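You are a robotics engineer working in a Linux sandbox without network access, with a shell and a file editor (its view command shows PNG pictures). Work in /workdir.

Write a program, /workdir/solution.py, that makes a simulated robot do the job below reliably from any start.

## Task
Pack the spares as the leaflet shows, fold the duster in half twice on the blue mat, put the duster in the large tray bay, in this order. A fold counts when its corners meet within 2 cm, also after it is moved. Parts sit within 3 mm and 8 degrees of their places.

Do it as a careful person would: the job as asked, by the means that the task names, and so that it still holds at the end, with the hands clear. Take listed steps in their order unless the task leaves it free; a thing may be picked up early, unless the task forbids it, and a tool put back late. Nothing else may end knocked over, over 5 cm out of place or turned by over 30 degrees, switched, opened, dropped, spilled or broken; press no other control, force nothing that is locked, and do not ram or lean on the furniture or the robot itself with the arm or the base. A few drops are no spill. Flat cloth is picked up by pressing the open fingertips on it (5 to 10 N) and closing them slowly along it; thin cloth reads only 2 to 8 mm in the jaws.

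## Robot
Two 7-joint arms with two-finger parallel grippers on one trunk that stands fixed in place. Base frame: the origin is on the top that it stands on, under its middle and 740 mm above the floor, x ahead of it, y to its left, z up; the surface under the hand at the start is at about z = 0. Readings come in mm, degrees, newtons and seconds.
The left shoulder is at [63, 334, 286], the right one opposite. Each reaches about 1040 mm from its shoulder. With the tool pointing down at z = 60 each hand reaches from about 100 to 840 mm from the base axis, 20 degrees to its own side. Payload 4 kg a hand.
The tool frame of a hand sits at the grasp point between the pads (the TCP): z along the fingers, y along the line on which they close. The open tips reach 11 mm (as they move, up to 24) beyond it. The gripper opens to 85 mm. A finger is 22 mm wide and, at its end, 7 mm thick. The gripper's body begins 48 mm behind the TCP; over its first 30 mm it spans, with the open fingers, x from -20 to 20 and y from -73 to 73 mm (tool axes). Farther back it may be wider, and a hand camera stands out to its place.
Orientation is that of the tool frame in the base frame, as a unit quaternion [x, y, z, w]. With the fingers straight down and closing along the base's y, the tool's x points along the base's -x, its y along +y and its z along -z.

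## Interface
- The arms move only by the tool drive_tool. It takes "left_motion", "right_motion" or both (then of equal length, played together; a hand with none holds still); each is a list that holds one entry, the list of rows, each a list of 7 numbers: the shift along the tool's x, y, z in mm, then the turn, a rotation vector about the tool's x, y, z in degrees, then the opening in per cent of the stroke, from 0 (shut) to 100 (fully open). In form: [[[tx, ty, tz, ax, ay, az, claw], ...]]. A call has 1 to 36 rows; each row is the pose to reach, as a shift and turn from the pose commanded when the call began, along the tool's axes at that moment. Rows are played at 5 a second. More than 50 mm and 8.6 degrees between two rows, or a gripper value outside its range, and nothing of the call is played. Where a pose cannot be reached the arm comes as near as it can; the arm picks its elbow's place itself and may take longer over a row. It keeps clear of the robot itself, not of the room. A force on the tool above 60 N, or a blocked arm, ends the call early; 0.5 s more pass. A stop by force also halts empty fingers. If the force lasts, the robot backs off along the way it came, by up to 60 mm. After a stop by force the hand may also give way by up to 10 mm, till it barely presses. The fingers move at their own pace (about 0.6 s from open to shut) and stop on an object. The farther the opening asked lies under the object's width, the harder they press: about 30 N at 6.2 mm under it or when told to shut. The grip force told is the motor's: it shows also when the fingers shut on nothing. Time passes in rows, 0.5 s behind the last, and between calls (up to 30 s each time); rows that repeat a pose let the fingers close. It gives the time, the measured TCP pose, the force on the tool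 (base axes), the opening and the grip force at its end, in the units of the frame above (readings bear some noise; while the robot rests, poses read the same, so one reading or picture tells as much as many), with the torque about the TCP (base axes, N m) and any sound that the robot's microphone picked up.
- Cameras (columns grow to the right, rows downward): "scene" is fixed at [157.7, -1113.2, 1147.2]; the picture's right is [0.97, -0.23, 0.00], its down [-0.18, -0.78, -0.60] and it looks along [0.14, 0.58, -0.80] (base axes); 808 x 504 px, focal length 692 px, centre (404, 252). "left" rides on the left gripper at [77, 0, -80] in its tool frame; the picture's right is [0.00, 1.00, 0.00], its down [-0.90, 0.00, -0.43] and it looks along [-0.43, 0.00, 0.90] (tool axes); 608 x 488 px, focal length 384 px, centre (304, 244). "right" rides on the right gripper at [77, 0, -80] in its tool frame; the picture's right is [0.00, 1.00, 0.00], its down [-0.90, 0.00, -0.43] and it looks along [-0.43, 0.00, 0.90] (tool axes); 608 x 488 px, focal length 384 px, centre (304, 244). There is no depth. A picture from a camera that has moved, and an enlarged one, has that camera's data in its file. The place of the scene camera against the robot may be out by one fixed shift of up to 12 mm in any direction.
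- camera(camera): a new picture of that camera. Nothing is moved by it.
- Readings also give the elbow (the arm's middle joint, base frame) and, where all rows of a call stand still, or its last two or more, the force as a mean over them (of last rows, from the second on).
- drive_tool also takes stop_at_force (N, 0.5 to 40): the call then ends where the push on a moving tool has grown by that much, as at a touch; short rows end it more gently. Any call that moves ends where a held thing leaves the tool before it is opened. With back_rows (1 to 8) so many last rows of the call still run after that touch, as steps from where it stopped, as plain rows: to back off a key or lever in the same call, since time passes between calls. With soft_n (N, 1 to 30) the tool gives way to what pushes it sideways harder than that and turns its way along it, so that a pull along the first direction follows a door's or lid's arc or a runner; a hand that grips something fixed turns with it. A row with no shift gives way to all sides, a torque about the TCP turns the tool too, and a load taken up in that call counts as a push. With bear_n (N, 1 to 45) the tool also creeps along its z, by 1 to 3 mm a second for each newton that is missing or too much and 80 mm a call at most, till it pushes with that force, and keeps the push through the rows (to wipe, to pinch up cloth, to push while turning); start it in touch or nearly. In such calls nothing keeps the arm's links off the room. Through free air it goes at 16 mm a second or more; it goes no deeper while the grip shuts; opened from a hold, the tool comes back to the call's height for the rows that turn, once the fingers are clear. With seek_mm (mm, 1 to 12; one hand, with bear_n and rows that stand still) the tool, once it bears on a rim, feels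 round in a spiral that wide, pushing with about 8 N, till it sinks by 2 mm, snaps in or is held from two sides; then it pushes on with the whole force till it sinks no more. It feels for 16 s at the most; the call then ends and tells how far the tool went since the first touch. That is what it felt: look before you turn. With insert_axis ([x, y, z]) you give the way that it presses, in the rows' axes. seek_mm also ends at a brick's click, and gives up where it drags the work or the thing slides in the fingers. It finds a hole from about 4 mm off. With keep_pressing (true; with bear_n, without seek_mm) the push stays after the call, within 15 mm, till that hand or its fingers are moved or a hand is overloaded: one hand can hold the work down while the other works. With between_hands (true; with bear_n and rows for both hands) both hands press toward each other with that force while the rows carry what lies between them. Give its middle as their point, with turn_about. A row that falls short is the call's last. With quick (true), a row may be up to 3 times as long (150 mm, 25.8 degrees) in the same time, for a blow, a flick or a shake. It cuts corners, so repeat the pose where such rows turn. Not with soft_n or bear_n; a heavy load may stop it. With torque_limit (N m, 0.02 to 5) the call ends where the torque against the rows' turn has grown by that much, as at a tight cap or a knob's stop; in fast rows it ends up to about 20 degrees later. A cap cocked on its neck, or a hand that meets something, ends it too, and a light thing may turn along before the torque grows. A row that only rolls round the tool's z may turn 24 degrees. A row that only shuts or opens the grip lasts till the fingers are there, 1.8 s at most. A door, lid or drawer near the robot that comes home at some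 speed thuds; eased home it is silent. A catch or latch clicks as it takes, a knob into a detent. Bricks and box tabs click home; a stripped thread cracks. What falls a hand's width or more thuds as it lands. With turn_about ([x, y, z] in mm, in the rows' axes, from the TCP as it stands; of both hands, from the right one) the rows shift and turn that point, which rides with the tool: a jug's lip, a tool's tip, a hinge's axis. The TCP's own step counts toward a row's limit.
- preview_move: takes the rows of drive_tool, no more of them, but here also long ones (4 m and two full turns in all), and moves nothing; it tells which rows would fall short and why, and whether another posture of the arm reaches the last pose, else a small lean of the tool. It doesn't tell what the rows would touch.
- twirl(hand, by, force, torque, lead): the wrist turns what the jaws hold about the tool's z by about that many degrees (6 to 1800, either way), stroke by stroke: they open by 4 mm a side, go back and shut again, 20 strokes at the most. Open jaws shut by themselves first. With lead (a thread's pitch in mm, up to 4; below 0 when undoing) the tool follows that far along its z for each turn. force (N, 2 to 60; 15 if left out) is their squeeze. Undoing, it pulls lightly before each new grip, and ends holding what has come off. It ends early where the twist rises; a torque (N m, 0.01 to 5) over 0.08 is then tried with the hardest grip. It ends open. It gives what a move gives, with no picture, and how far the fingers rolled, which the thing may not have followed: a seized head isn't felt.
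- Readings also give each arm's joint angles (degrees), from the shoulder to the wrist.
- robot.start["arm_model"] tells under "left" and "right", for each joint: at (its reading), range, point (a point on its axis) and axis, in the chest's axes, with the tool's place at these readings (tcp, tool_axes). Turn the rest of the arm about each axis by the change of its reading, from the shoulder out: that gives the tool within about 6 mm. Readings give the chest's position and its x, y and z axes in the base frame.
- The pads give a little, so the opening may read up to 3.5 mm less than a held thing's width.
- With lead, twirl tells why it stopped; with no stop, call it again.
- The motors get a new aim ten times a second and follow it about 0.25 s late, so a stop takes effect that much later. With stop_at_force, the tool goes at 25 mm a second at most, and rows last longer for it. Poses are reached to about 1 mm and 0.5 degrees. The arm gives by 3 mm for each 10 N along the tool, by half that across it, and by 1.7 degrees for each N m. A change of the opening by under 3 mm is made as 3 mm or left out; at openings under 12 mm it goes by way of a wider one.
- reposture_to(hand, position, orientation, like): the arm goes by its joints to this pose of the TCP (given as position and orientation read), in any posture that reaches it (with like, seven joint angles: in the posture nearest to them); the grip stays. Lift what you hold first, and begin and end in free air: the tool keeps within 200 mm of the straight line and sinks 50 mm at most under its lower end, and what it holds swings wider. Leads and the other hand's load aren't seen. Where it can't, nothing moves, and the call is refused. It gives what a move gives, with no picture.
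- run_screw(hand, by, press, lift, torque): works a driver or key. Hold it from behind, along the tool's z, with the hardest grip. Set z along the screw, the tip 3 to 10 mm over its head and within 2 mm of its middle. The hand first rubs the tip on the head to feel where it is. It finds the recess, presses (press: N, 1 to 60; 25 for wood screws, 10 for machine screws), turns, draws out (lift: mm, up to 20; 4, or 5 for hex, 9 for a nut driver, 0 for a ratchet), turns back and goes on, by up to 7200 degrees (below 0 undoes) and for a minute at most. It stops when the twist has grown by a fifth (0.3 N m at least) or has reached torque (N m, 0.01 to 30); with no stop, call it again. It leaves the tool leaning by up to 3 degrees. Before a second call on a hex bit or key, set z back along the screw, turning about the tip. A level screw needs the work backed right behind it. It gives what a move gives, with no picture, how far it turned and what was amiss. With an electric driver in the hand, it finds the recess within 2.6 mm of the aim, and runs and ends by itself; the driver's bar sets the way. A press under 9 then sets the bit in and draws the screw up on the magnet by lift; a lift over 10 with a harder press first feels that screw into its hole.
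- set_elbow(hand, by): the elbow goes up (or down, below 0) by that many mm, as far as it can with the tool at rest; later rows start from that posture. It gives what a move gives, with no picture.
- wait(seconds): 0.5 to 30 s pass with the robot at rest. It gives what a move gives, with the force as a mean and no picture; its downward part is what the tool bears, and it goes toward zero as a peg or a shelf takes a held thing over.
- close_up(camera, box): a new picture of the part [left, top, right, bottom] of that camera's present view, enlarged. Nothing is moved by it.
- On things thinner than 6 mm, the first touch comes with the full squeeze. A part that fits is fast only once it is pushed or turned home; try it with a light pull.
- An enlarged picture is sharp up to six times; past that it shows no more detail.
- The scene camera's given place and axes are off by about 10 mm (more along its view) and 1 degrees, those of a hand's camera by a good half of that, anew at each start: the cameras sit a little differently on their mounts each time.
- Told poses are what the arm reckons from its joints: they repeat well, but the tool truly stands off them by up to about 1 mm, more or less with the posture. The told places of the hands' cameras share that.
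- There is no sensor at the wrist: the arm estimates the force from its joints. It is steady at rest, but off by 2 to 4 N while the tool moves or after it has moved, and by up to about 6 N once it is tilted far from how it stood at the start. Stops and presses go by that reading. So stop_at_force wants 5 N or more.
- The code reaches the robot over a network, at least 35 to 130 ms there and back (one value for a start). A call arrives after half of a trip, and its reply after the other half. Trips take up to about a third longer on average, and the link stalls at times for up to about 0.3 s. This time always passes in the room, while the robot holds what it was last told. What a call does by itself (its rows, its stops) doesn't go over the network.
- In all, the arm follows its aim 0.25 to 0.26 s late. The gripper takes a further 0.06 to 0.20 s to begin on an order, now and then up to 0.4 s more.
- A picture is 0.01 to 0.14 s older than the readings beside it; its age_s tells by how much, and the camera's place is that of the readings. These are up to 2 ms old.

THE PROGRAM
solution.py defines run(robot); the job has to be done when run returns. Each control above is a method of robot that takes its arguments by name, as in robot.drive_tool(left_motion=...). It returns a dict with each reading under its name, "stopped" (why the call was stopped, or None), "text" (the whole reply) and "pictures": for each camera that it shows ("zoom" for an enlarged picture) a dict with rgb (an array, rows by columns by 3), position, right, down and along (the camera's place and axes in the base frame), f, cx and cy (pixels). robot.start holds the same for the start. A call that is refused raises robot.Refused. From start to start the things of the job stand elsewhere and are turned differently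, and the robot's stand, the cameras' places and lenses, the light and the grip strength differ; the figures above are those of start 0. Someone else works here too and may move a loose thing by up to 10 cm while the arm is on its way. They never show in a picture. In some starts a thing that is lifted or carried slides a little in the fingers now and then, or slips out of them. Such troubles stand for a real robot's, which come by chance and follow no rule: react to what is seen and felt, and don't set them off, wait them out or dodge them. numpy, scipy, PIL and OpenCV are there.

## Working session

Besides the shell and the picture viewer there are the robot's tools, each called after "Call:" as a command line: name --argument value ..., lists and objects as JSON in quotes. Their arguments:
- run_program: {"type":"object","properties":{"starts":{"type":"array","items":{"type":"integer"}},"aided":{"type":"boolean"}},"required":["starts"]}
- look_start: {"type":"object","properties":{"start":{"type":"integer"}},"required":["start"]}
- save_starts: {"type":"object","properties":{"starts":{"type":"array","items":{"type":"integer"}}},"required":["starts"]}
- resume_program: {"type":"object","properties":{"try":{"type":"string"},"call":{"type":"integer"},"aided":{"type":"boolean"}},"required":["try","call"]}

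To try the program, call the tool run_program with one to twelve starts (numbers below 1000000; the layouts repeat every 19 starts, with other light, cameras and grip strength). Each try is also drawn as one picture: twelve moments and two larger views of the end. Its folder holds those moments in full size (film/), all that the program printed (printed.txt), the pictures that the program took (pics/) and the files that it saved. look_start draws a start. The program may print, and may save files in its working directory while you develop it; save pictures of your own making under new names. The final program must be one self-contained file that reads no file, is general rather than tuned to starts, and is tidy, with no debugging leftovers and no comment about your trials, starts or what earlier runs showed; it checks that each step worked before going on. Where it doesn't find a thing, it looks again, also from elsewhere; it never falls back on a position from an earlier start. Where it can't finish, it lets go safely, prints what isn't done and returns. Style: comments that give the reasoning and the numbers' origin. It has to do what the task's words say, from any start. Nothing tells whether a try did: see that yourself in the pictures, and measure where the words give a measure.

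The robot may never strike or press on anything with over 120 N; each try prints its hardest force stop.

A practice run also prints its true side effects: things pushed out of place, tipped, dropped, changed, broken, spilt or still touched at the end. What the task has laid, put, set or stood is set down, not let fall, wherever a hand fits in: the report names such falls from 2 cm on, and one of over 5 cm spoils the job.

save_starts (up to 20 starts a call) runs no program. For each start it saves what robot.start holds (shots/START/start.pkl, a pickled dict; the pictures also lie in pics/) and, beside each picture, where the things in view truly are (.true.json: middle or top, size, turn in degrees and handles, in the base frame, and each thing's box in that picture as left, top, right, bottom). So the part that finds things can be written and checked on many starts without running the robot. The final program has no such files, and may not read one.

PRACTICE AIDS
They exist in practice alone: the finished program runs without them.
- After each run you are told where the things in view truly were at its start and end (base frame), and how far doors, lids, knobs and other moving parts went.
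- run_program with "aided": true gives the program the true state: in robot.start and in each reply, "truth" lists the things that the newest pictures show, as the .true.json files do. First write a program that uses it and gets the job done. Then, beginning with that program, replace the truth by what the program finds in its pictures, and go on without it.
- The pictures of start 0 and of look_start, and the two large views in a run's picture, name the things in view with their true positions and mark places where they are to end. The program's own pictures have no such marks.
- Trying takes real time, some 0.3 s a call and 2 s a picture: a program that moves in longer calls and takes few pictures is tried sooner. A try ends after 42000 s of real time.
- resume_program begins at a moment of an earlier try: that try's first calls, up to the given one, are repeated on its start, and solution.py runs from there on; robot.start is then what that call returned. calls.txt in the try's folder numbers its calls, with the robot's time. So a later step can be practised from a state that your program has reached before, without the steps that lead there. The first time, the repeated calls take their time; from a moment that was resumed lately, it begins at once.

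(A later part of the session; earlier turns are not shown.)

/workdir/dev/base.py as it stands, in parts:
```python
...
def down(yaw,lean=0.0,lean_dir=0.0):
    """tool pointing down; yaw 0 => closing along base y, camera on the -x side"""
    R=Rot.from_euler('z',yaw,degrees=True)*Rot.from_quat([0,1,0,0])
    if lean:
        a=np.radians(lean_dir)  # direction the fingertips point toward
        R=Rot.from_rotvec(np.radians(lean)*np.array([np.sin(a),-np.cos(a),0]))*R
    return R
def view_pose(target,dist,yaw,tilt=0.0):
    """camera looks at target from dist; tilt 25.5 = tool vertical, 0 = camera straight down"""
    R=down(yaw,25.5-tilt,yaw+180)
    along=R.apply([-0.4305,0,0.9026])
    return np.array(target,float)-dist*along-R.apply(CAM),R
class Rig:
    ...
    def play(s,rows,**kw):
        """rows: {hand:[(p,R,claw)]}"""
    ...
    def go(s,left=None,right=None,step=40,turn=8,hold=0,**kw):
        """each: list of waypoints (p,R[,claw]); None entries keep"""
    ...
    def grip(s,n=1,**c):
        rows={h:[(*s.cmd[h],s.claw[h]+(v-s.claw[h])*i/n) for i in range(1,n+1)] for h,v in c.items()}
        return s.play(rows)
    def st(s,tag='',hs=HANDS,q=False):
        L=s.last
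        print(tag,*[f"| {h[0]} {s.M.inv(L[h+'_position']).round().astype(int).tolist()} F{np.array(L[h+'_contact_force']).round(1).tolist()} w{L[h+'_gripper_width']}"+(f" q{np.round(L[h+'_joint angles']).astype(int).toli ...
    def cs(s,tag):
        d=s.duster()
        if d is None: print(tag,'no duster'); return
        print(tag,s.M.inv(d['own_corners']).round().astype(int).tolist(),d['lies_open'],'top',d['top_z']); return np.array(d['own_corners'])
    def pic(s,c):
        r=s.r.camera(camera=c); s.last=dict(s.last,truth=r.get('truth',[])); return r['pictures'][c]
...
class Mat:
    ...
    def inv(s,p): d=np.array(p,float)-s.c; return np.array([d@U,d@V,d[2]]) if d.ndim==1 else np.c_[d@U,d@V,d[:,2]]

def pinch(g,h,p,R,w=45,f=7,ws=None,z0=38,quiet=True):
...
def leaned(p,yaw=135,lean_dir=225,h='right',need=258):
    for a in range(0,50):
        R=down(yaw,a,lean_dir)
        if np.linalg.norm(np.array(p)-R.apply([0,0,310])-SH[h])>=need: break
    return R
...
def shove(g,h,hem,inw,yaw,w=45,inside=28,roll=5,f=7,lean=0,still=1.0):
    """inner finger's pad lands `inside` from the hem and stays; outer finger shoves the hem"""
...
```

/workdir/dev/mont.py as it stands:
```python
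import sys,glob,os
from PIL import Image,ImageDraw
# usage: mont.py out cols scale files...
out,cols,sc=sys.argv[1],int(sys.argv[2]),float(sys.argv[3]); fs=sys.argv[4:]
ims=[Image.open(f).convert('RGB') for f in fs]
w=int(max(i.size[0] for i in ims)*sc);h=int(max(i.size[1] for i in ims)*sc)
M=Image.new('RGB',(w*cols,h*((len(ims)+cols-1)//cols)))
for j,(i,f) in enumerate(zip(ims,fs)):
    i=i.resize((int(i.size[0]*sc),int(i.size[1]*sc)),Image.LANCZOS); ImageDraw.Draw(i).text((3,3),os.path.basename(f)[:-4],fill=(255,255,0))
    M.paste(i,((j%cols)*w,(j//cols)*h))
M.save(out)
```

Call:
resume_program --try "019_start13" --call 146 --aided true

```text
start 13: the program ran to its end; ended at 343 s after 23 calls; force stops 0; side effects: none; picture: runs/020_start13/film.png
truly, at the start (base frame, mm): spares tray middle [354.0, -403.0, 12.0], turned -45.0 degrees; red wire nozzle middle [559.0, -437.0, 23.0], turned -19.0 degrees; yellow wire nozzle middle [373.0, -596.0, 23.0], turned -33.0 degrees; green wire nozzle middle [507.0, -633.0, 23.0], turned -28.0 degrees; spare sensor middle [578.0, -351.0, 23.0], turned -45.0 degrees; oil dropper middle [514.0, -552.0, 37.0], turned -20.0 degrees; grease pot middle [398.0, -645.0, 16.0], turned -48.0 degrees; test wire spool middle [493.0, -475.0, 17.0], turned -36.0 degrees; fuse pack middle [449.0, -601.0, 16.0], turned -58.0 degrees; duster middle [148.0, -157.0, 23.0], its own corners [[51.0, -182.0, 16.0], [137.0, -205.0, 5.0], [158.0, -205.0, 18.0], [185.0, -83.0, 4.0]], 24% lying open; blue mat top [124.0, -166.0, 3.0], turned -45.0 degrees; large tray bay top [309.0, -448.0, 4.0], turned -45.0 degrees; leaflet middle [603.0, -146.0, 133.0], turned -39.0 degrees
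truly, at the end (base frame, mm): spares tray middle [354.0, -403.0, 12.0], turned -45.0 degrees; red wire nozzle middle [559.0, -437.0, 23.0], turned -19.0 degrees; yellow wire nozzle middle [373.0, -596.0, 23.0], turned -33.0 degrees; green wire nozzle middle [507.0, -633.0, 23.0], turned -28.0 degrees; spare sensor middle [578.0, -351.0, 23.0], turned -45.0 degrees; oil dropper middle [514.0, -552.0, 37.0], turned -20.0 degrees; grease pot middle [398.0, -645.0, 16.0], turned -48.0 degrees; test wire spool middle [493.0, -475.0, 17.0], turned -36.0 degrees; fuse pack middle [449.0, -601.0, 16.0], turned -58.0 degrees; duster middle [197.0, -136.0, 18.0], its own corners [[159.0, -181.0, 8.0], [170.0, -25.0, 4.0], [209.0, -73.0, 4.0], [219.0, -95.0, 4.0]], 28% lying open; blue mat top [124.0, -166.0, 3.0], turned -45.0 degrees; large tray bay top [309.0, -448.0, 4.0], turned -45.0 degrees; leaflet middle [603.0, -146.0, 133.0], turned -39.0 degrees
start [[176, 134, 10], [-96, 137, 15], [-97, 138, 20], [168, 125, 11]] 0.5 top 23.0
 | l [-6, 79, 295] F[1.2, 0.0, 1.6] w0.0 | r [301, 2, 300] F[1.9, -0.7, 0.3] w0.0
zt23.8 z29.1 F7.6 w5.6 dt8.4
pinched [[176, 132, 10], [-95, 136, 15], [-66, 147, 17], [146, 127, 8]] 0.45 top 38.0
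lift [[176, 132, 10], [-96, 136, 15], [-33, 159, 4], [112, 141, 5]] 0.4 top 77.0
hang [[157, 54, 4], [-65, 140, 4], [18, 129, 51], [49, 131, 63]] 0.19 top 180.0
far [[41, 10, 4], [-71, 132, 14], [-85, 132, 51], [-64, 131, 62]] 0.16 top 179.0
u-50 [[35, 13, 10], [-74, 132, 16], [-69, 131, 21], [-36, 129, 32]] 0.19 top 149.0
u-10 [[35, 13, 10], [-68, 132, 8], [-50, 134, 4], [-6, 116, 4]] 0.23 top 114.0
u30 [[35, 13, 10], [-73, 132, 14], [-46, 138, 6], [-5, 115, 4]] 0.26 top 79.0
u70 [[36, 15, 10], [-67, 132, 6], [-38, 134, 4], [-6, 116, 5]] 0.27 top 62.0
u110 [[36, 15, 8], [-67, 132, 4], [-6, 126, 4], [18, 117, 4]] 0.27 top 59.0
open [[35, 14, 8], [-67, 132, 4], [-6, 126, 4], [17, 117, 4]] 0.27 top 60.0
up [[35, 14, 8], [-67, 132, 4], [-6, 126, 4], [17, 117, 4]] 0.28 top 61.0
end [[35, 14, 8], [-67, 132, 4], [-6, 126, 4], [17, 117, 4]] 0.28 top 61.0
```

```bash
cd /workdir; cat >> dev/base.py <<'E'
def variant(vs):
    import os
    f='/workdir/tmp/cnt'; n=int(open(f).read()) if os.path.exists(f) else 0
    open(f,'w').write(str(n+1)); v=vs[n%len(vs)]; print('VAR',v); return v
def spread(C):
    return np.array([np.linalg.norm(C[i]-C[j]) for i in range(4) for j in range(i)]).round()
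E
rm -f tmp/cnt; cat > solution.py <<'E'
import sys; sys.path.insert(0,'/workdir/dev')
from base import *
def run(robot):
    vc,w,f,tl=variant([(75,80,25,0),(22,60,8,0),(22,60,8,40)])
    g=Rig(robot); M=g.M=Mat((124,-166)); R=down(225)
    g.pic('left'); C=g.cs('start')
    m=M.inv(C)
    uc=m[:,0].mean()
    g.go(left=view_pose(M(-100,300),400,135,0))
    Ra=leaned(M(uc,vc,25),225,225)
    g.go(right=(M(uc,vc,150),Ra,60/.85))
    tip=Ra.apply([0,0,22]);tip[2]=0
    print(pinch(g,'right',M(uc,vc)-tip,Ra,w=w,f=f,z0=42)); g.cs('pinched'); g.pic('right')
    g.go(right=(g.cmd['right'][0]+[0,0,60],Ra),step=15); C=g.cs('lift')
    if vc>50: g.pic('scene'); return
    Rb=Rot.from_rotvec(-U*np.radians(tl))*Ra
    print(Rb.apply([0,0,1])@V)
    vc=80
    g.go(right=(M(uc,vc,240),Rb),step=20); g.cs('hang'); g.pic('scene')
    g.go(right=(M(-90,vc,240),Rb),step=20); g.cs('far')
    for u,z in [(-70,210),(-20,165),(30,120),(80,75),(120,45),(150,36)]:
        g.go(right=(M(u,vc,z),Rb),step=12)
    g.cs('laid')
    g.grip(3,right=40)
    g.go(right=(g.cmd['right'][0]+[0,0,80],None),step=15)
    g.go(right=(M(300,0,300),R,0)); g.go(left=(*view_pose(M(30,80),350,135,0),0)); g.pic('left'); print(spread(g.cs('end')))
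E
```

```text
(no output)
```

Call:
resume_program --try "019_start13" --call 146 --aided true

```text
start 13: the program ran to its end; ended at 320 s after 9 calls; force stops 0; side effects: sp duster is still touched; picture: runs/021_start13/film.png
truly, at the start (base frame, mm): spares tray middle [354.0, -403.0, 12.0], turned -45.0 degrees; red wire nozzle middle [559.0, -437.0, 23.0], turned -19.0 degrees; yellow wire nozzle middle [373.0, -596.0, 23.0], turned -33.0 degrees; green wire nozzle middle [507.0, -633.0, 23.0], turned -28.0 degrees; spare sensor middle [578.0, -351.0, 23.0], turned -45.0 degrees; oil dropper middle [514.0, -552.0, 37.0], turned -20.0 degrees; grease pot middle [398.0, -645.0, 16.0], turned -48.0 degrees; test wire spool middle [493.0, -475.0, 17.0], turned -36.0 degrees; fuse pack middle [449.0, -601.0, 16.0], turned -58.0 degrees; duster middle [148.0, -157.0, 23.0], its own corners [[51.0, -182.0, 16.0], [137.0, -205.0, 5.0], [158.0, -205.0, 18.0], [185.0, -83.0, 4.0]], 24% lying open; blue mat top [124.0, -166.0, 3.0], turned -45.0 degrees; large tray bay top [309.0, -448.0, 4.0], turned -45.0 degrees; leaflet middle [603.0, -146.0, 133.0], turned -39.0 degrees
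truly, at the end (base frame, mm): spares tray middle [354.0, -403.0, 12.0], turned -45.0 degrees; red wire nozzle middle [559.0, -437.0, 23.0], turned -19.0 degrees; yellow wire nozzle middle [373.0, -596.0, 23.0], turned -33.0 degrees; green wire nozzle middle [507.0, -633.0, 23.0], turned -28.0 degrees; spare sensor middle [578.0, -351.0, 23.0], turned -45.0 degrees; oil dropper middle [514.0, -552.0, 37.0], turned -20.0 degrees; grease pot middle [398.0, -645.0, 16.0], turned -48.0 degrees; test wire spool middle [493.0, -475.0, 17.0], turned -36.0 degrees; fuse pack middle [449.0, -601.0, 16.0], turned -58.0 degrees; duster middle [209.0, -135.0, 24.0], its own corners [[342.0, -197.0, 10.0], [149.0, -5.0, 18.0], [178.0, -38.0, 6.0], [290.0, -162.0, 6.0]], 35% lying open; blue mat top [124.0, -166.0, 3.0], turned -45.0 degrees; large tray bay top [309.0, -448.0, 4.0], turned -45.0 degrees; leaflet middle [603.0, -146.0, 133.0], turned -39.0 degrees
VAR (75, 80, 25, 0)
start [[176, 134, 10], [-96, 137, 15], [-97, 138, 20], [168, 125, 11]] 0.5 top 23.0
zt19.8 z28.8 F27.3 w7.2 dt5.2
pinched [[176, 132, 10], [-96, 133, 17], [-66, 129, 20], [139, 117, 7]] 0.4 top 36.0
  OFF right 9.5 [ 203.6 -137.6   79.7] [ 206.1 -138.2   88.8]
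lift [[176, 132, 10], [-96, 132, 18], [-52, 129, 6], [115, 120, 6]] 0.35 top 79.0
```

Call:
resume_program --try "019_start13" --call 146 --aided true

```text
start 13: the program ran to its end; ended at 349 s after 22 calls; force stops 0; side effects: none; picture: runs/022_start13/film.png
truly, at the start (base frame, mm): spares tray middle [354.0, -403.0, 12.0], turned -45.0 degrees; red wire nozzle middle [559.0, -437.0, 23.0], turned -19.0 degrees; yellow wire nozzle middle [373.0, -596.0, 23.0], turned -33.0 degrees; green wire nozzle middle [507.0, -633.0, 23.0], turned -28.0 degrees; spare sensor middle [578.0, -351.0, 23.0], turned -45.0 degrees; oil dropper middle [514.0, -552.0, 37.0], turned -20.0 degrees; grease pot middle [398.0, -645.0, 16.0], turned -48.0 degrees; test wire spool middle [493.0, -475.0, 17.0], turned -36.0 degrees; fuse pack middle [449.0, -601.0, 16.0], turned -58.0 degrees; duster middle [148.0, -157.0, 23.0], its own corners [[51.0, -182.0, 16.0], [137.0, -205.0, 5.0], [158.0, -205.0, 18.0], [185.0, -83.0, 4.0]], 24% lying open; blue mat top [124.0, -166.0, 3.0], turned -45.0 degrees; large tray bay top [309.0, -448.0, 4.0], turned -45.0 degrees; leaflet middle [603.0, -146.0, 133.0], turned -39.0 degrees
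truly, at the end (base frame, mm): spares tray middle [354.0, -403.0, 12.0], turned -45.0 degrees; red wire nozzle middle [559.0, -437.0, 23.0], turned -19.0 degrees; yellow wire nozzle middle [373.0, -596.0, 23.0], turned -33.0 degrees; green wire nozzle middle [507.0, -633.0, 23.0], turned -28.0 degrees; spare sensor middle [578.0, -351.0, 23.0], turned -45.0 degrees; oil dropper middle [514.0, -552.0, 37.0], turned -20.0 degrees; grease pot middle [398.0, -645.0, 16.0], turned -48.0 degrees; test wire spool middle [493.0, -475.0, 17.0], turned -36.0 degrees; fuse pack middle [449.0, -601.0, 16.0], turned -58.0 degrees; duster middle [257.0, -163.0, 13.0], its own corners [[186.0, -107.0, 4.0], [218.0, -75.0, 13.0], [253.0, -66.0, 9.0], [222.0, -110.0, 4.0]], 27% lying open; blue mat top [124.0, -166.0, 3.0], turned -45.0 degrees; large tray bay top [309.0, -448.0, 4.0], turned -45.0 degrees; leaflet middle [603.0, -146.0, 133.0], turned -39.0 degrees
VAR (22, 60, 8, 0)
start [[176, 134, 10], [-96, 137, 15], [-97, 138, 20], [168, 125, 11]] 0.5 top 23.0
zt33.0 z30.5 F8.9 w8.0 dt8.6
pinched [[175, 122, 9], [-94, 124, 19], [-90, 122, 16], [161, 112, 10]] 0.45 top 40.0
lift [[161, 100, 9], [-77, 114, 16], [-71, 113, 14], [145, 93, 9]] 0.38 top 86.0
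-0.2249488970529096
hang [[52, 94, 60], [18, 136, 67], [-7, 147, 86], [70, 121, 90]] 0.13 top 237.0
far [[-70, 94, 60], [-111, 135, 66], [-134, 145, 83], [-56, 124, 90]] 0.13 top 237.0
laid [[4, 85, 4], [2, 129, 15], [22, 161, 13], [30, 108, 4]] 0.26 top 35.0
end [[2, 86, 4], [2, 131, 13], [21, 162, 9], [30, 109, 4]] 0.27 top 36.0
[46. 79. 36. 36. 36. 54.]
```

Call:
resume_program --try "019_start13" --call 146 --aided true

```text
start 13: the program ran to its end; ended at 348 s after 22 calls; force stops 0; side effects: none; picture: runs/023_start13/film.png
truly, at the start (base frame, mm): spares tray middle [354.0, -403.0, 12.0], turned -45.0 degrees; red wire nozzle middle [559.0, -437.0, 23.0], turned -19.0 degrees; yellow wire nozzle middle [373.0, -596.0, 23.0], turned -33.0 degrees; green wire nozzle middle [507.0, -633.0, 23.0], turned -28.0 degrees; spare sensor middle [578.0, -351.0, 23.0], turned -45.0 degrees; oil dropper middle [514.0, -552.0, 37.0], turned -20.0 degrees; grease pot middle [398.0, -645.0, 16.0], turned -48.0 degrees; test wire spool middle [493.0, -475.0, 17.0], turned -36.0 degrees; fuse pack middle [449.0, -601.0, 16.0], turned -58.0 degrees; duster middle [148.0, -157.0, 23.0], its own corners [[51.0, -182.0, 16.0], [137.0, -205.0, 5.0], [158.0, -205.0, 18.0], [185.0, -83.0, 4.0]], 24% lying open; blue mat top [124.0, -166.0, 3.0], turned -45.0 degrees; large tray bay top [309.0, -448.0, 4.0], turned -45.0 degrees; leaflet middle [603.0, -146.0, 133.0], turned -39.0 degrees
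truly, at the end (base frame, mm): spares tray middle [354.0, -403.0, 12.0], turned -45.0 degrees; red wire nozzle middle [559.0, -437.0, 23.0], turned -19.0 degrees; yellow wire nozzle middle [373.0, -596.0, 23.0], turned -33.0 degrees; green wire nozzle middle [507.0, -633.0, 23.0], turned -28.0 degrees; spare sensor middle [578.0, -351.0, 23.0], turned -45.0 degrees; oil dropper middle [514.0, -552.0, 37.0], turned -20.0 degrees; grease pot middle [398.0, -645.0, 16.0], turned -48.0 degrees; test wire spool middle [493.0, -475.0, 17.0], turned -36.0 degrees; fuse pack middle [449.0, -601.0, 16.0], turned -58.0 degrees; duster middle [238.0, -185.0, 15.0], its own corners [[149.0, -165.0, 4.0], [192.0, -100.0, 12.0], [220.0, -92.0, 15.0], [175.0, -147.0, 13.0]], 28% lying open; blue mat top [124.0, -166.0, 3.0], turned -45.0 degrees; large tray bay top [309.0, -448.0, 4.0], turned -45.0 degrees; leaflet middle [605.0, -144.0, 133.0], turned -40.0 degrees
VAR (22, 60, 8, 40)
start [[176, 134, 10], [-96, 137, 15], [-97, 138, 20], [168, 125, 11]] 0.5 top 23.0
zt33.0 z30.5 F8.9 w8.0 dt8.6
pinched [[175, 122, 9], [-94, 124, 19], [-90, 122, 16], [161, 112, 10]] 0.45 top 40.0
lift [[161, 100, 9], [-77, 114, 16], [-71, 113, 14], [145, 93, 9]] 0.38 top 86.0
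-0.7986238218959107
hang [[47, 17, 73], [37, 62, 55], [19, 80, 65], [71, 58, 83]] 0.14 top 244.0
  STOP None ['row 5 (row 5: the arm would meet the other arm; short by 15.0 mm and 0.0 degrees)']
  OFF right 51.3 [153.6 -81.7 239.2] [116.9 -45.8 240. ]
far [[-30, 18, 72], [-36, 64, 55], [-55, 83, 64], [-6, 60, 81]] 0.13 top 243.0
  OFF right 51.6 [167.7 -96.3 209.2] [131.1 -59.9 210. ]
  STOP None ['']
laid [[17, 18, 4], [2, 94, 13], [16, 119, 18], [23, 49, 13]] 0.27 top 52.0
end [[17, 18, 4], [1, 95, 12], [16, 120, 15], [23, 49, 13]] 0.28 top 40.0
[ 78. 102.  29.  33.  50.  71.]
```

```bash
cd /workdir
python3 dev/mont.py tmp/m.png 2 0.8 $(ls runs/022_start13/pics/*.png | tail -3) $(ls runs/023_start13/pics/*.png | tail -1)
```

```text
(no output)
```

View /workdir/tmp/m.png

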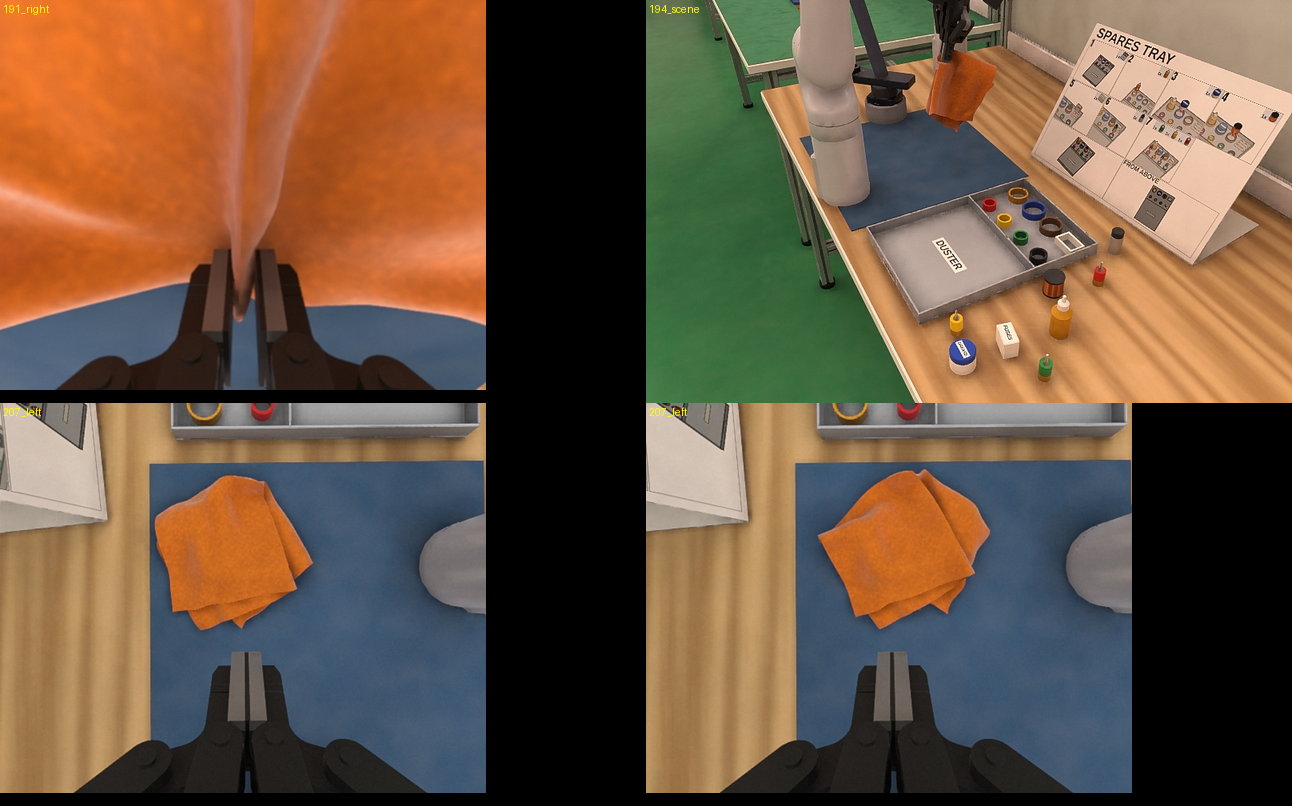

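```bash
cd /workdir; rm -f tmp/cnt; cat > solution.py <<'E'
import sys; sys.path.insert(0,'/workdir/dev')
from base import *
def run(robot):
    v1,w,lift=variant([(28,80,0),(28,60,70)])
    g=Rig(robot); M=g.M=Mat((124,-166)); R=down(225)
    g.pic('left'); C=g.cs('start')
    m=M.inv(C)
    uc=m[:,0].mean()
    g.go(left=(M(-150,300,350),down(135)))
    Ra=leaned(M(uc,v1,25),225,225)
    g.go(right=(M(uc,v1,150),Ra,w/.85))
    tip=Ra.apply([0,0,22]);tip[2]=0
    print(pinch(g,'right',M(uc,v1)-tip,Ra,w=w,f=8,z0=42)); g.cs('pinched')
    p=g.cmd['right'][0]
    if lift:
        g.go(right=[(p+[0,0,lift],Ra),(p+V*25+[0,0,15],Ra)],step=15); C=g.cs('lift')
    g.grip(3,right=45/.85); g.cs('open')
    g.go(right=(g.cmd['right'][0]+[0,0,70],Ra),step=20); g.pic('right'); m=M.inv(g.cs('up'))
    vc=72
    Rb=leaned(M(uc,vc,25),225,225); tip=Rb.apply([0,0,22]);tip[2]=0
    g.go(right=[(M(uc,vc,90)-tip,Rb,55/.85),(M(uc,vc,32.5)-tip,Rb)],step=20)
    g.play({'right':[(*g.cmd['right'],x/.85) for x in (48,40,32,24,16,0,0)]}); g.st('p2',['right']); g.cs('p2'); g.pic('right')
    g.go(right=(M(uc,vc,180),Rb),step=20); g.cs('hang'); g.pic('scene')
    g.go(right=(M(-70,vc,180),Rb),step=20)
    for u,z in [(-50,155),(-10,125),(30,85),(70,52),(110,38)]:
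        g.go(right=(M(u,vc,z),Rb),step=12)
    g.cs('laid')
    g.grip(3,right=40)
    g.go(right=(g.cmd['right'][0]+[0,0,80],None),step=15)
    g.go(right=(M(300,0,300),R,0)); g.go(left=(*view_pose(M(30,80),350,135,0),0)); g.pic('left'); print(spread(g.cs('end')))
E
```

```text
(no output)
```

Call:
resume_program --try "019_start13" --call 146 --aided true

```text
start 13: the program ran to its end; ended at 367 s after 25 calls; force stops 0; side effects: none; picture: runs/024_start13/film.png
truly, at the start (base frame, mm): spares tray middle [354.0, -403.0, 12.0], turned -45.0 degrees; red wire nozzle middle [559.0, -437.0, 23.0], turned -19.0 degrees; yellow wire nozzle middle [373.0, -596.0, 23.0], turned -33.0 degrees; green wire nozzle middle [507.0, -633.0, 23.0], turned -28.0 degrees; spare sensor middle [578.0, -351.0, 23.0], turned -45.0 degrees; oil dropper middle [514.0, -552.0, 37.0], turned -20.0 degrees; grease pot middle [398.0, -645.0, 16.0], turned -48.0 degrees; test wire spool middle [493.0, -475.0, 17.0], turned -36.0 degrees; fuse pack middle [449.0, -601.0, 16.0], turned -58.0 degrees; duster middle [148.0, -157.0, 23.0], its own corners [[51.0, -182.0, 16.0], [137.0, -205.0, 5.0], [158.0, -205.0, 18.0], [185.0, -83.0, 4.0]], 24% lying open; blue mat top [124.0, -166.0, 3.0], turned -45.0 degrees; large tray bay top [309.0, -448.0, 4.0], turned -45.0 degrees; leaflet middle [603.0, -146.0, 133.0], turned -39.0 degrees
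truly, at the end (base frame, mm): spares tray middle [354.0, -403.0, 12.0], turned -45.0 degrees; red wire nozzle middle [559.0, -437.0, 23.0], turned -19.0 degrees; yellow wire nozzle middle [373.0, -596.0, 23.0], turned -33.0 degrees; green wire nozzle middle [507.0, -633.0, 23.0], turned -28.0 degrees; spare sensor middle [578.0, -351.0, 23.0], turned -45.0 degrees; oil dropper middle [514.0, -552.0, 37.0], turned -20.0 degrees; grease pot middle [398.0, -645.0, 16.0], turned -48.0 degrees; test wire spool middle [493.0, -475.0, 17.0], turned -36.0 degrees; fuse pack middle [449.0, -601.0, 16.0], turned -58.0 degrees; duster middle [217.0, -166.0, 13.0], its own corners [[182.0, -69.0, 6.0], [205.0, -77.0, 12.0], [225.0, -76.0, 9.0], [248.0, -121.0, 6.0]], 26% lying open; blue mat top [124.0, -166.0, 3.0], turned -45.0 degrees; large tray bay top [309.0, -448.0, 4.0], turned -45.0 degrees; leaflet middle [603.0, -146.0, 133.0], turned -39.0 degrees
VAR (28, 80, 0)
start [[176, 134, 10], [-96, 137, 15], [-97, 138, 20], [168, 125, 11]] 0.5 top 23.0
zt20.6 z30.4 F7.1 w4.8 dt5.1
pinched [[177, 124, 10], [-88, 112, 17], [-83, 110, 14], [143, 112, 6]] 0.37 top 45.0
open [[178, 124, 9], [-89, 115, 15], [-86, 115, 17], [145, 112, 6]] 0.43 top 38.0
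up [[178, 124, 9], [-89, 115, 15], [-86, 115, 17], [145, 112, 6]] 0.43 top 35.0
p2 | r [38, 74, 32] F[1.2, -0.2, 1.5] w3.6
p2 [[178, 124, 8], [-78, 118, 15], [-67, 121, 17], [131, 118, 7]] 0.4 top 45.0
hang [[49, 120, 7], [28, 109, 34], [8, 113, 49], [45, 128, 70]] 0.09 top 179.0
laid [[-27, 110, 7], [-6, 119, 15], [8, 134, 14], [57, 119, 8]] 0.23 top 45.0
end [[-28, 110, 6], [-6, 120, 12], [8, 135, 9], [56, 119, 6]] 0.26 top 45.0
[25. 44. 20. 84. 62. 51.]
```

Call:
resume_program --try "019_start13" --call 146 --aided true

```text
start 13: the program ran to its end; ended at 376 s after 26 calls; force stops 0; side effects: none; picture: runs/025_start13/film.png
truly, at the start (base frame, mm): spares tray middle [354.0, -403.0, 12.0], turned -45.0 degrees; red wire nozzle middle [559.0, -437.0, 23.0], turned -19.0 degrees; yellow wire nozzle middle [373.0, -596.0, 23.0], turned -33.0 degrees; green wire nozzle middle [507.0, -633.0, 23.0], turned -28.0 degrees; spare sensor middle [578.0, -351.0, 23.0], turned -45.0 degrees; oil dropper middle [514.0, -552.0, 37.0], turned -20.0 degrees; grease pot middle [398.0, -645.0, 16.0], turned -48.0 degrees; test wire spool middle [493.0, -475.0, 17.0], turned -36.0 degrees; fuse pack middle [449.0, -601.0, 16.0], turned -58.0 degrees; duster middle [148.0, -157.0, 23.0], its own corners [[51.0, -182.0, 16.0], [137.0, -205.0, 5.0], [158.0, -205.0, 18.0], [185.0, -83.0, 4.0]], 24% lying open; blue mat top [124.0, -166.0, 3.0], turned -45.0 degrees; large tray bay top [309.0, -448.0, 4.0], turned -45.0 degrees; leaflet middle [603.0, -146.0, 133.0], turned -39.0 degrees
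truly, at the end (base frame, mm): spares tray middle [354.0, -403.0, 12.0], turned -45.0 degrees; red wire nozzle middle [559.0, -437.0, 23.0], turned -19.0 degrees; yellow wire nozzle middle [373.0, -596.0, 23.0], turned -33.0 degrees; green wire nozzle middle [507.0, -633.0, 23.0], turned -28.0 degrees; spare sensor middle [578.0, -351.0, 23.0], turned -45.0 degrees; oil dropper middle [514.0, -552.0, 37.0], turned -20.0 degrees; grease pot middle [398.0, -645.0, 16.0], turned -48.0 degrees; test wire spool middle [493.0, -475.0, 17.0], turned -36.0 degrees; fuse pack middle [449.0, -601.0, 16.0], turned -58.0 degrees; duster middle [225.0, -167.0, 13.0], its own corners [[215.0, -76.0, 4.0], [192.0, -86.0, 17.0], [232.0, -87.0, 26.0], [234.0, -115.0, 5.0]], 25% lying open; blue mat top [124.0, -166.0, 3.0], turned -45.0 degrees; large tray bay top [309.0, -448.0, 4.0], turned -45.0 degrees; leaflet middle [603.0, -146.0, 133.0], turned -39.0 degrees
VAR (28, 60, 70)
start [[176, 134, 10], [-96, 137, 15], [-97, 138, 20], [168, 125, 11]] 0.5 top 23.0
zt25.4 z30.3 F7.5 w6.8 dt8.6
pinched [[178, 129, 8], [-95, 128, 19], [-86, 124, 15], [155, 119, 8]] 0.42 top 44.0
lift [[163, 110, 9], [-83, 114, 18], [-71, 114, 14], [132, 106, 6]] 0.35 top 49.0
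open [[163, 110, 9], [-83, 115, 17], [-74, 116, 16], [132, 107, 6]] 0.36 top 48.0
up [[163, 110, 9], [-83, 115, 17], [-74, 116, 16], [132, 107, 7]] 0.36 top 53.0
p2 | r [37, 74, 34] F[-0.1, 0.1, 1.0] w4.8
p2 [[160, 110, 10], [-79, 113, 16], [-61, 115, 15], [127, 105, 6]] 0.34 top 41.0
hang [[46, 124, 35], [13, 93, 37], [5, 117, 68], [61, 115, 53]] 0.09 top 189.0
laid [[1, 127, 4], [-7, 105, 17], [25, 131, 32], [42, 114, 4]] 0.21 top 48.0
end [[1, 128, 4], [-8, 105, 17], [21, 132, 26], [42, 114, 5]] 0.25 top 43.0
[28. 30. 41. 43. 52. 35.]
```

```bash
cd /workdir; python3 dev/mont.py tmp/m.png 4 0.55 $(ls runs/024_start13/pics/*.png | tail -4) $(ls runs/025_start13/pics/*.png | tail -4)
```

```text
(no output)
```

View /workdir/tmp/m.png

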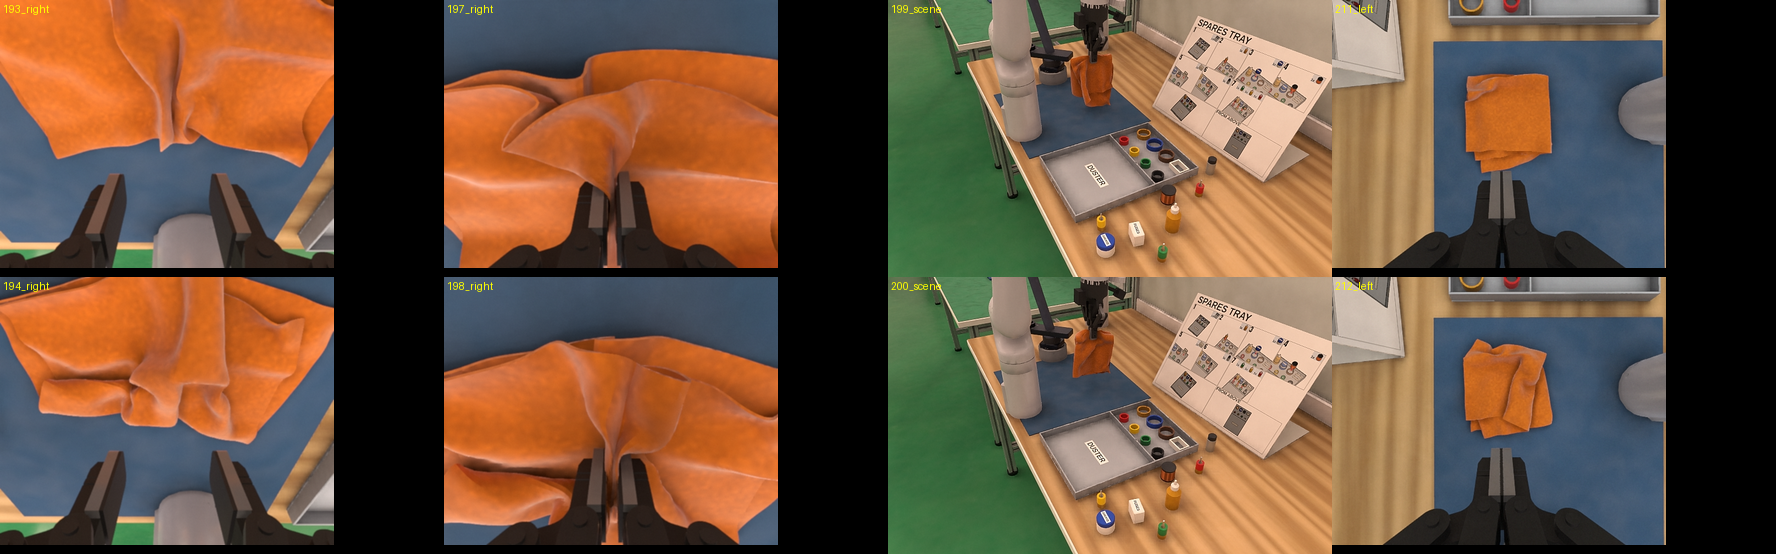

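```bash
cd /workdir; rm -f tmp/cnt; cat > solution.py <<'E'
import sys; sys.path.insert(0,'/workdir/dev')
from base import *
def run(robot):
    w,ins,roll,le=variant([(62,52,3,50),(50,40,6,50)])
    g=Rig(robot); M=g.M=Mat((124,-166)); R=down(225)
    g.pic('left'); C=g.cs('start')
    m=M.inv(C)
    u0=m[1:3,0].mean(); u1=(m[0,0]+m[3,0])/2; uc=(u0+u1)/2; vc=80
    g.go(left=(M(-150,350,350),down(135)))
    g.go(right=(M(u0+20,vc,150),R,w/.85))
    print(shove(g,'right',M(u0,vc),U,225,w=w,inside=ins,roll=roll)); g.cs('pinched'); g.pic('right')
    p0=M.inv(g.cmd['right'][0]); r=uc-p0[0]
    W=[]
    for t in np.linspace(0,1,9)[1:]:
        Rr=down(225,le*t,135)
        tip=np.array([uc-(r-4*t)*np.cos(np.pi*t),vc,8+10*t+(r-12)*np.sin(np.pi*t)])
        W.append((M(*tip)-Rr.apply([0,0,24]),Rr))
    g.go(right=W[:4],step=12); g.cs('top'); g.pic('scene')
    g.go(right=W[4:],step=12); g.cs('placed'); g.st(hs=['right']); g.pic('scene')
    g.grip(2,right=22/.85); g.cs('open')
    g.go(right=[(g.cmd['right'][0]+U*70,None),(g.cmd['right'][0]+U*80+[0,0,60],None)],step=8); g.cs('swept')
    g.go(right=(M(300,0,300),R,0)); g.go(left=(*view_pose(M(60,80),330,135,0),0)); g.pic('left'); print(spread(g.cs('end')))
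E
```

```text
(no output)
```

Call:
resume_program --try "019_start13" --call 146 --aided true

```text
start 13: the program ran to its end; ended at 334 s after 16 calls; force stops 0; side effects: none; picture: runs/026_start13/film.png
truly, at the start (base frame, mm): spares tray middle [354.0, -403.0, 12.0], turned -45.0 degrees; red wire nozzle middle [559.0, -437.0, 23.0], turned -19.0 degrees; yellow wire nozzle middle [373.0, -596.0, 23.0], turned -33.0 degrees; green wire nozzle middle [507.0, -633.0, 23.0], turned -28.0 degrees; spare sensor middle [578.0, -351.0, 23.0], turned -45.0 degrees; oil dropper middle [514.0, -552.0, 37.0], turned -20.0 degrees; grease pot middle [398.0, -645.0, 16.0], turned -48.0 degrees; test wire spool middle [493.0, -475.0, 17.0], turned -36.0 degrees; fuse pack middle [449.0, -601.0, 16.0], turned -58.0 degrees; duster middle [148.0, -157.0, 23.0], its own corners [[51.0, -182.0, 16.0], [137.0, -205.0, 5.0], [158.0, -205.0, 18.0], [185.0, -83.0, 4.0]], 24% lying open; blue mat top [124.0, -166.0, 3.0], turned -45.0 degrees; large tray bay top [309.0, -448.0, 4.0], turned -45.0 degrees; leaflet middle [603.0, -146.0, 133.0], turned -39.0 degrees
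truly, at the end (base frame, mm): spares tray middle [372.0, -442.0, 12.0], turned -53.0 degrees; red wire nozzle middle [566.0, -447.0, 23.0], turned -16.0 degrees; yellow wire nozzle middle [373.0, -596.0, 23.0], turned -33.0 degrees; green wire nozzle middle [507.0, -633.0, 23.0], turned -28.0 degrees; spare sensor middle [578.0, -351.0, 23.0], turned -45.0 degrees; oil dropper middle [514.0, -552.0, 37.0], turned -20.0 degrees; grease pot middle [398.0, -645.0, 16.0], turned -48.0 degrees; test wire spool middle [509.0, -500.0, 17.0], turned -36.0 degrees; fuse pack middle [449.0, -601.0, 16.0], turned -58.0 degrees; duster middle [254.0, -191.0, 9.0], its own corners [[343.0, -196.0, 9.0], [339.0, -190.0, 15.0], [332.0, -206.0, 10.0], [338.0, -197.0, 10.0]], 27% lying open; blue mat top [124.0, -166.0, 3.0], turned -45.0 degrees; large tray bay top [322.0, -480.0, 4.0], turned -53.0 degrees; leaflet middle [603.0, -146.0, 133.0], turned -39.0 degrees
VAR (62, 52, 3, 50)
start [[176, 134, 10], [-96, 137, 15], [-97, 138, 20], [168, 125, 11]] 0.5 top 23.0
zt22.5 z28.4 F9.5 w4.4 dt4.1
pinched [[176, 134, 10], [-81, 113, 18], [-78, 95, 29], [168, 125, 11]] 0.44 top 30.0
top [[176, 134, 10], [23, 117, 114], [31, 95, 117], [167, 126, 11]] 0.28 top 117.0
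placed [[176, 132, 10], [121, 117, 49], [129, 95, 48], [168, 126, 11]] 0.25 top 49.0
 | r [142, 80, 34] F[2.9, -2.4, 1.9] w4.0
open [[176, 134, 9], [163, 128, 35], [170, 110, 30], [171, 127, 10]] 0.26 top 42.0
swept [[176, 134, 9], [169, 135, 15], [175, 119, 10], [173, 129, 10]] 0.27 top 33.0
end [[176, 134, 9], [169, 135, 15], [175, 119, 10], [173, 129, 10]] 0.27 top 33.0
[ 9. 15. 18.  5.  9. 11.]
```

Call:
resume_program --try "019_start13" --call 146 --aided true

```text
start 13: the program ran to its end; ended at 339 s after 16 calls; force stops 0; side effects: none; picture: runs/027_start13/film.png
truly, at the start (base frame, mm): spares tray middle [354.0, -403.0, 12.0], turned -45.0 degrees; red wire nozzle middle [559.0, -437.0, 23.0], turned -19.0 degrees; yellow wire nozzle middle [373.0, -596.0, 23.0], turned -33.0 degrees; green wire nozzle middle [507.0, -633.0, 23.0], turned -28.0 degrees; spare sensor middle [578.0, -351.0, 23.0], turned -45.0 degrees; oil dropper middle [514.0, -552.0, 37.0], turned -20.0 degrees; grease pot middle [398.0, -645.0, 16.0], turned -48.0 degrees; test wire spool middle [493.0, -475.0, 17.0], turned -36.0 degrees; fuse pack middle [449.0, -601.0, 16.0], turned -58.0 degrees; duster middle [148.0, -157.0, 23.0], its own corners [[51.0, -182.0, 16.0], [137.0, -205.0, 5.0], [158.0, -205.0, 18.0], [185.0, -83.0, 4.0]], 24% lying open; blue mat top [124.0, -166.0, 3.0], turned -45.0 degrees; large tray bay top [309.0, -448.0, 4.0], turned -45.0 degrees; leaflet middle [603.0, -146.0, 133.0], turned -39.0 degrees
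truly, at the end (base frame, mm): spares tray middle [380.0, -452.0, 12.0], turned -54.0 degrees; red wire nozzle middle [575.0, -460.0, 23.0], turned -16.0 degrees; yellow wire nozzle middle [379.0, -604.0, 23.0], turned -32.0 degrees; green wire nozzle middle [507.0, -633.0, 23.0], turned -28.0 degrees; spare sensor middle [578.0, -351.0, 23.0], turned -45.0 degrees; oil dropper middle [514.0, -552.0, 37.0], turned -20.0 degrees; grease pot middle [398.0, -645.0, 16.0], turned -48.0 degrees; test wire spool middle [517.0, -512.0, 17.0], turned -41.0 degrees; fuse pack middle [449.0, -601.0, 16.0], turned -58.0 degrees; duster middle [252.0, -190.0, 8.0], its own corners [[343.0, -196.0, 9.0], [337.0, -188.0, 13.0], [343.0, -194.0, 10.0], [338.0, -198.0, 10.0]], 26% lying open; blue mat top [124.0, -166.0, 3.0], turned -45.0 degrees; large tray bay top [329.0, -490.0, 4.0], turned -54.0 degrees; leaflet middle [603.0, -146.0, 133.0], turned -39.0 degrees
VAR (50, 40, 6, 50)
start [[176, 134, 10], [-96, 137, 15], [-97, 138, 20], [168, 125, 11]] 0.5 top 23.0
zt26.5 z28.0 F6.1 w6.8 dt3.5
pinched [[176, 134, 10], [-88, 122, 26], [-86, 128, 33], [168, 125, 11]] 0.47 top 33.0
top [[176, 134, 10], [43, 127, 125], [51, 130, 130], [168, 125, 11]] 0.28 top 130.0
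placed [[176, 134, 9], [149, 125, 38], [157, 130, 41], [172, 127, 11]] 0.26 top 41.0
 | r [156, 80, 33] F[4.0, -3.3, 1.8] w4.8
open [[176, 134, 9], [164, 132, 23], [173, 135, 21], [172, 128, 10]] 0.26 top 36.0
swept [[176, 134, 9], [166, 135, 13], [175, 135, 10], [174, 129, 10]] 0.26 top 26.0
end [[176, 134, 9], [166, 135, 13], [175, 135, 10], [174, 129, 10]] 0.26 top 26.0
[11.  2.  9.  5. 10.  6.]
```

```bash
cd /workdir; cat > dev/mc.py <<'E'
import sys
from PIL import Image,ImageDraw
import os
# mc.py cols cell files.. ; scene pictures are cropped round the mat (start 13 camera)
cols,c=int(sys.argv[1]),int(sys.argv[2]); fs=sys.argv[3:]
h=int(c*.8); M=Image.new('RGB',(c*cols,h*((len(fs)+cols-1)//cols)))
for j,f in enumerate(fs):
    i=Image.open(f).convert('RGB')
    if 'scene' in f: i=i.crop((250,70,520,286))
    i=i.resize((c,h),Image.LANCZOS); ImageDraw.Draw(i).text((3,3),f[5:8]+' '+os.path.basename(f)[:-4],fill=(255,255,0))
    M.paste(i,((j%cols)*c,(j//cols)*h))
M.save('/workdir/tmp/m.png')
E
python3 dev/mc.py 4 360 $(ls runs/026_start13/pics/*.png | tail -4) $(ls runs/027_start13/pics/*.png | tail -4)
```

```text
(no output)
```

View /workdir/tmp/m.png

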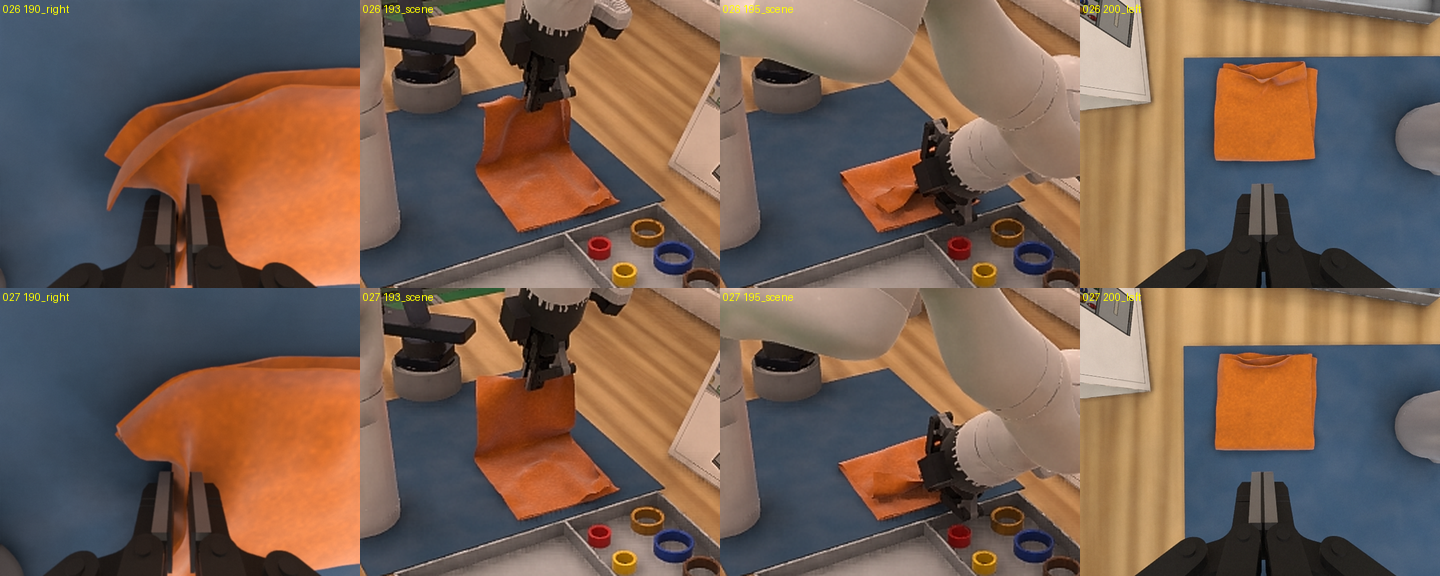

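```bash
cd /workdir
rm -f tmp/cnt; cat > solution.py <<'E'
import sys; sys.path.insert(0,'/workdir/dev')
from base import *
def run(robot):
    w,ins,roll,le=variant([(50,40,6,35),(46,35,7,25)])
    g=Rig(robot); M=g.M=Mat((124,-166)); R=down(225)
    g.pic('left'); C=g.cs('start')
    m=M.inv(C)
    u0=m[1:3,0].mean(); u1=(m[0,0]+m[3,0])/2; uc=(u0+u1)/2; vc=80
    g.go(left=(M(-150,350,350),down(135)))
    g.go(right=(M(u0+20,vc,150),R,w/.85))
    print(shove(g,'right',M(u0,vc),U,225,w=w,inside=ins,roll=roll)); g.cs('pinched'); g.pic('right')
    p0=M.inv(g.cmd['right'][0]); r=uc-p0[0]
    W=[]
    for t in np.linspace(0,1,9)[1:]:
        Rr=down(225,le*t,135)
        tip=np.array([uc-(r-2*t)*np.cos(np.pi*t),vc,8+10*t+(r-12)*np.sin(np.pi*t)])
        W.append((M(*tip)-Rr.apply([0,0,24]),Rr))
    g.go(right=W,step=12); g.cs('placed'); g.st(hs=['right']); g.pic('scene')
    g.grip(2,right=22/.85); g.cs('open')
    p=g.cmd['right'][0]; R2=down(225,10,135)
    g.go(right=[(p+U*30+[0,0,4],R2),(p+U*40+[0,0,60],R2)],step=6,turn=5); g.cs('swept')
    g.go(right=(M(300,0,300),R,0)); g.go(left=(*view_pose(M(60,80),330,135,0),0)); g.pic('left'); print(spread(g.cs('end')))
E
```

```text
(no output)
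```

Call:
resume_program --try "019_start13" --call 146 --aided true

```text
start 13: the program ran to its end; ended at 333 s after 14 calls; force stops 0; side effects: none; picture: runs/028_start13/film.png
truly, at the start (base frame, mm): spares tray middle [354.0, -403.0, 12.0], turned -45.0 degrees; red wire nozzle middle [559.0, -437.0, 23.0], turned -19.0 degrees; yellow wire nozzle middle [373.0, -596.0, 23.0], turned -33.0 degrees; green wire nozzle middle [507.0, -633.0, 23.0], turned -28.0 degrees; spare sensor middle [578.0, -351.0, 23.0], turned -45.0 degrees; oil dropper middle [514.0, -552.0, 37.0], turned -20.0 degrees; grease pot middle [398.0, -645.0, 16.0], turned -48.0 degrees; test wire spool middle [493.0, -475.0, 17.0], turned -36.0 degrees; fuse pack middle [449.0, -601.0, 16.0], turned -58.0 degrees; duster middle [148.0, -157.0, 23.0], its own corners [[51.0, -182.0, 16.0], [137.0, -205.0, 5.0], [158.0, -205.0, 18.0], [185.0, -83.0, 4.0]], 24% lying open; blue mat top [124.0, -166.0, 3.0], turned -45.0 degrees; large tray bay top [309.0, -448.0, 4.0], turned -45.0 degrees; leaflet middle [603.0, -146.0, 133.0], turned -39.0 degrees
truly, at the end (base frame, mm): spares tray middle [354.0, -403.0, 12.0], turned -45.0 degrees; red wire nozzle middle [559.0, -437.0, 23.0], turned -19.0 degrees; yellow wire nozzle middle [373.0, -596.0, 23.0], turned -33.0 degrees; green wire nozzle middle [507.0, -633.0, 23.0], turned -28.0 degrees; spare sensor middle [578.0, -351.0, 23.0], turned -45.0 degrees; oil dropper middle [514.0, -552.0, 37.0], turned -20.0 degrees; grease pot middle [398.0, -645.0, 16.0], turned -48.0 degrees; test wire spool middle [493.0, -475.0, 17.0], turned -36.0 degrees; fuse pack middle [449.0, -601.0, 16.0], turned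 -58.0 degrees; duster middle [254.0, -192.0, 8.0], its own corners [[343.0, -196.0, 9.0], [342.0, -192.0, 12.0], [346.0, -196.0, 9.0], [339.0, -198.0, 10.0]], 27% lying open; blue mat top [124.0, -166.0, 3.0], turned -45.0 degrees; large tray bay top [309.0, -448.0, 4.0], turned -45.0 degrees; leaflet middle [603.0, -146.0, 133.0], turned -39.0 degrees
VAR (50, 40, 6, 35)
start [[176, 134, 10], [-96, 137, 15], [-97, 138, 20], [168, 125, 11]] 0.5 top 23.0
zt26.5 z28.0 F6.1 w6.8 dt3.5
pinched [[176, 134, 10], [-88, 122, 26], [-86, 128, 33], [168, 125, 11]] 0.47 top 33.0
placed [[176, 134, 9], [144, 127, 41], [149, 134, 44], [173, 127, 12]] 0.26 top 44.0
 | r [156, 80, 36] F[2.5, -1.9, 1.2] w6.0
open [[176, 134, 9], [169, 134, 25], [175, 137, 24], [174, 129, 10]] 0.27 top 37.0
swept [[176, 134, 9], [173, 136, 12], [178, 136, 9], [175, 129, 10]] 0.27 top 25.0
end [[176, 134, 9], [173, 136, 12], [178, 136, 9], [175, 129, 10]] 0.27 top 25.0
[5. 3. 6. 5. 7. 7.]
```

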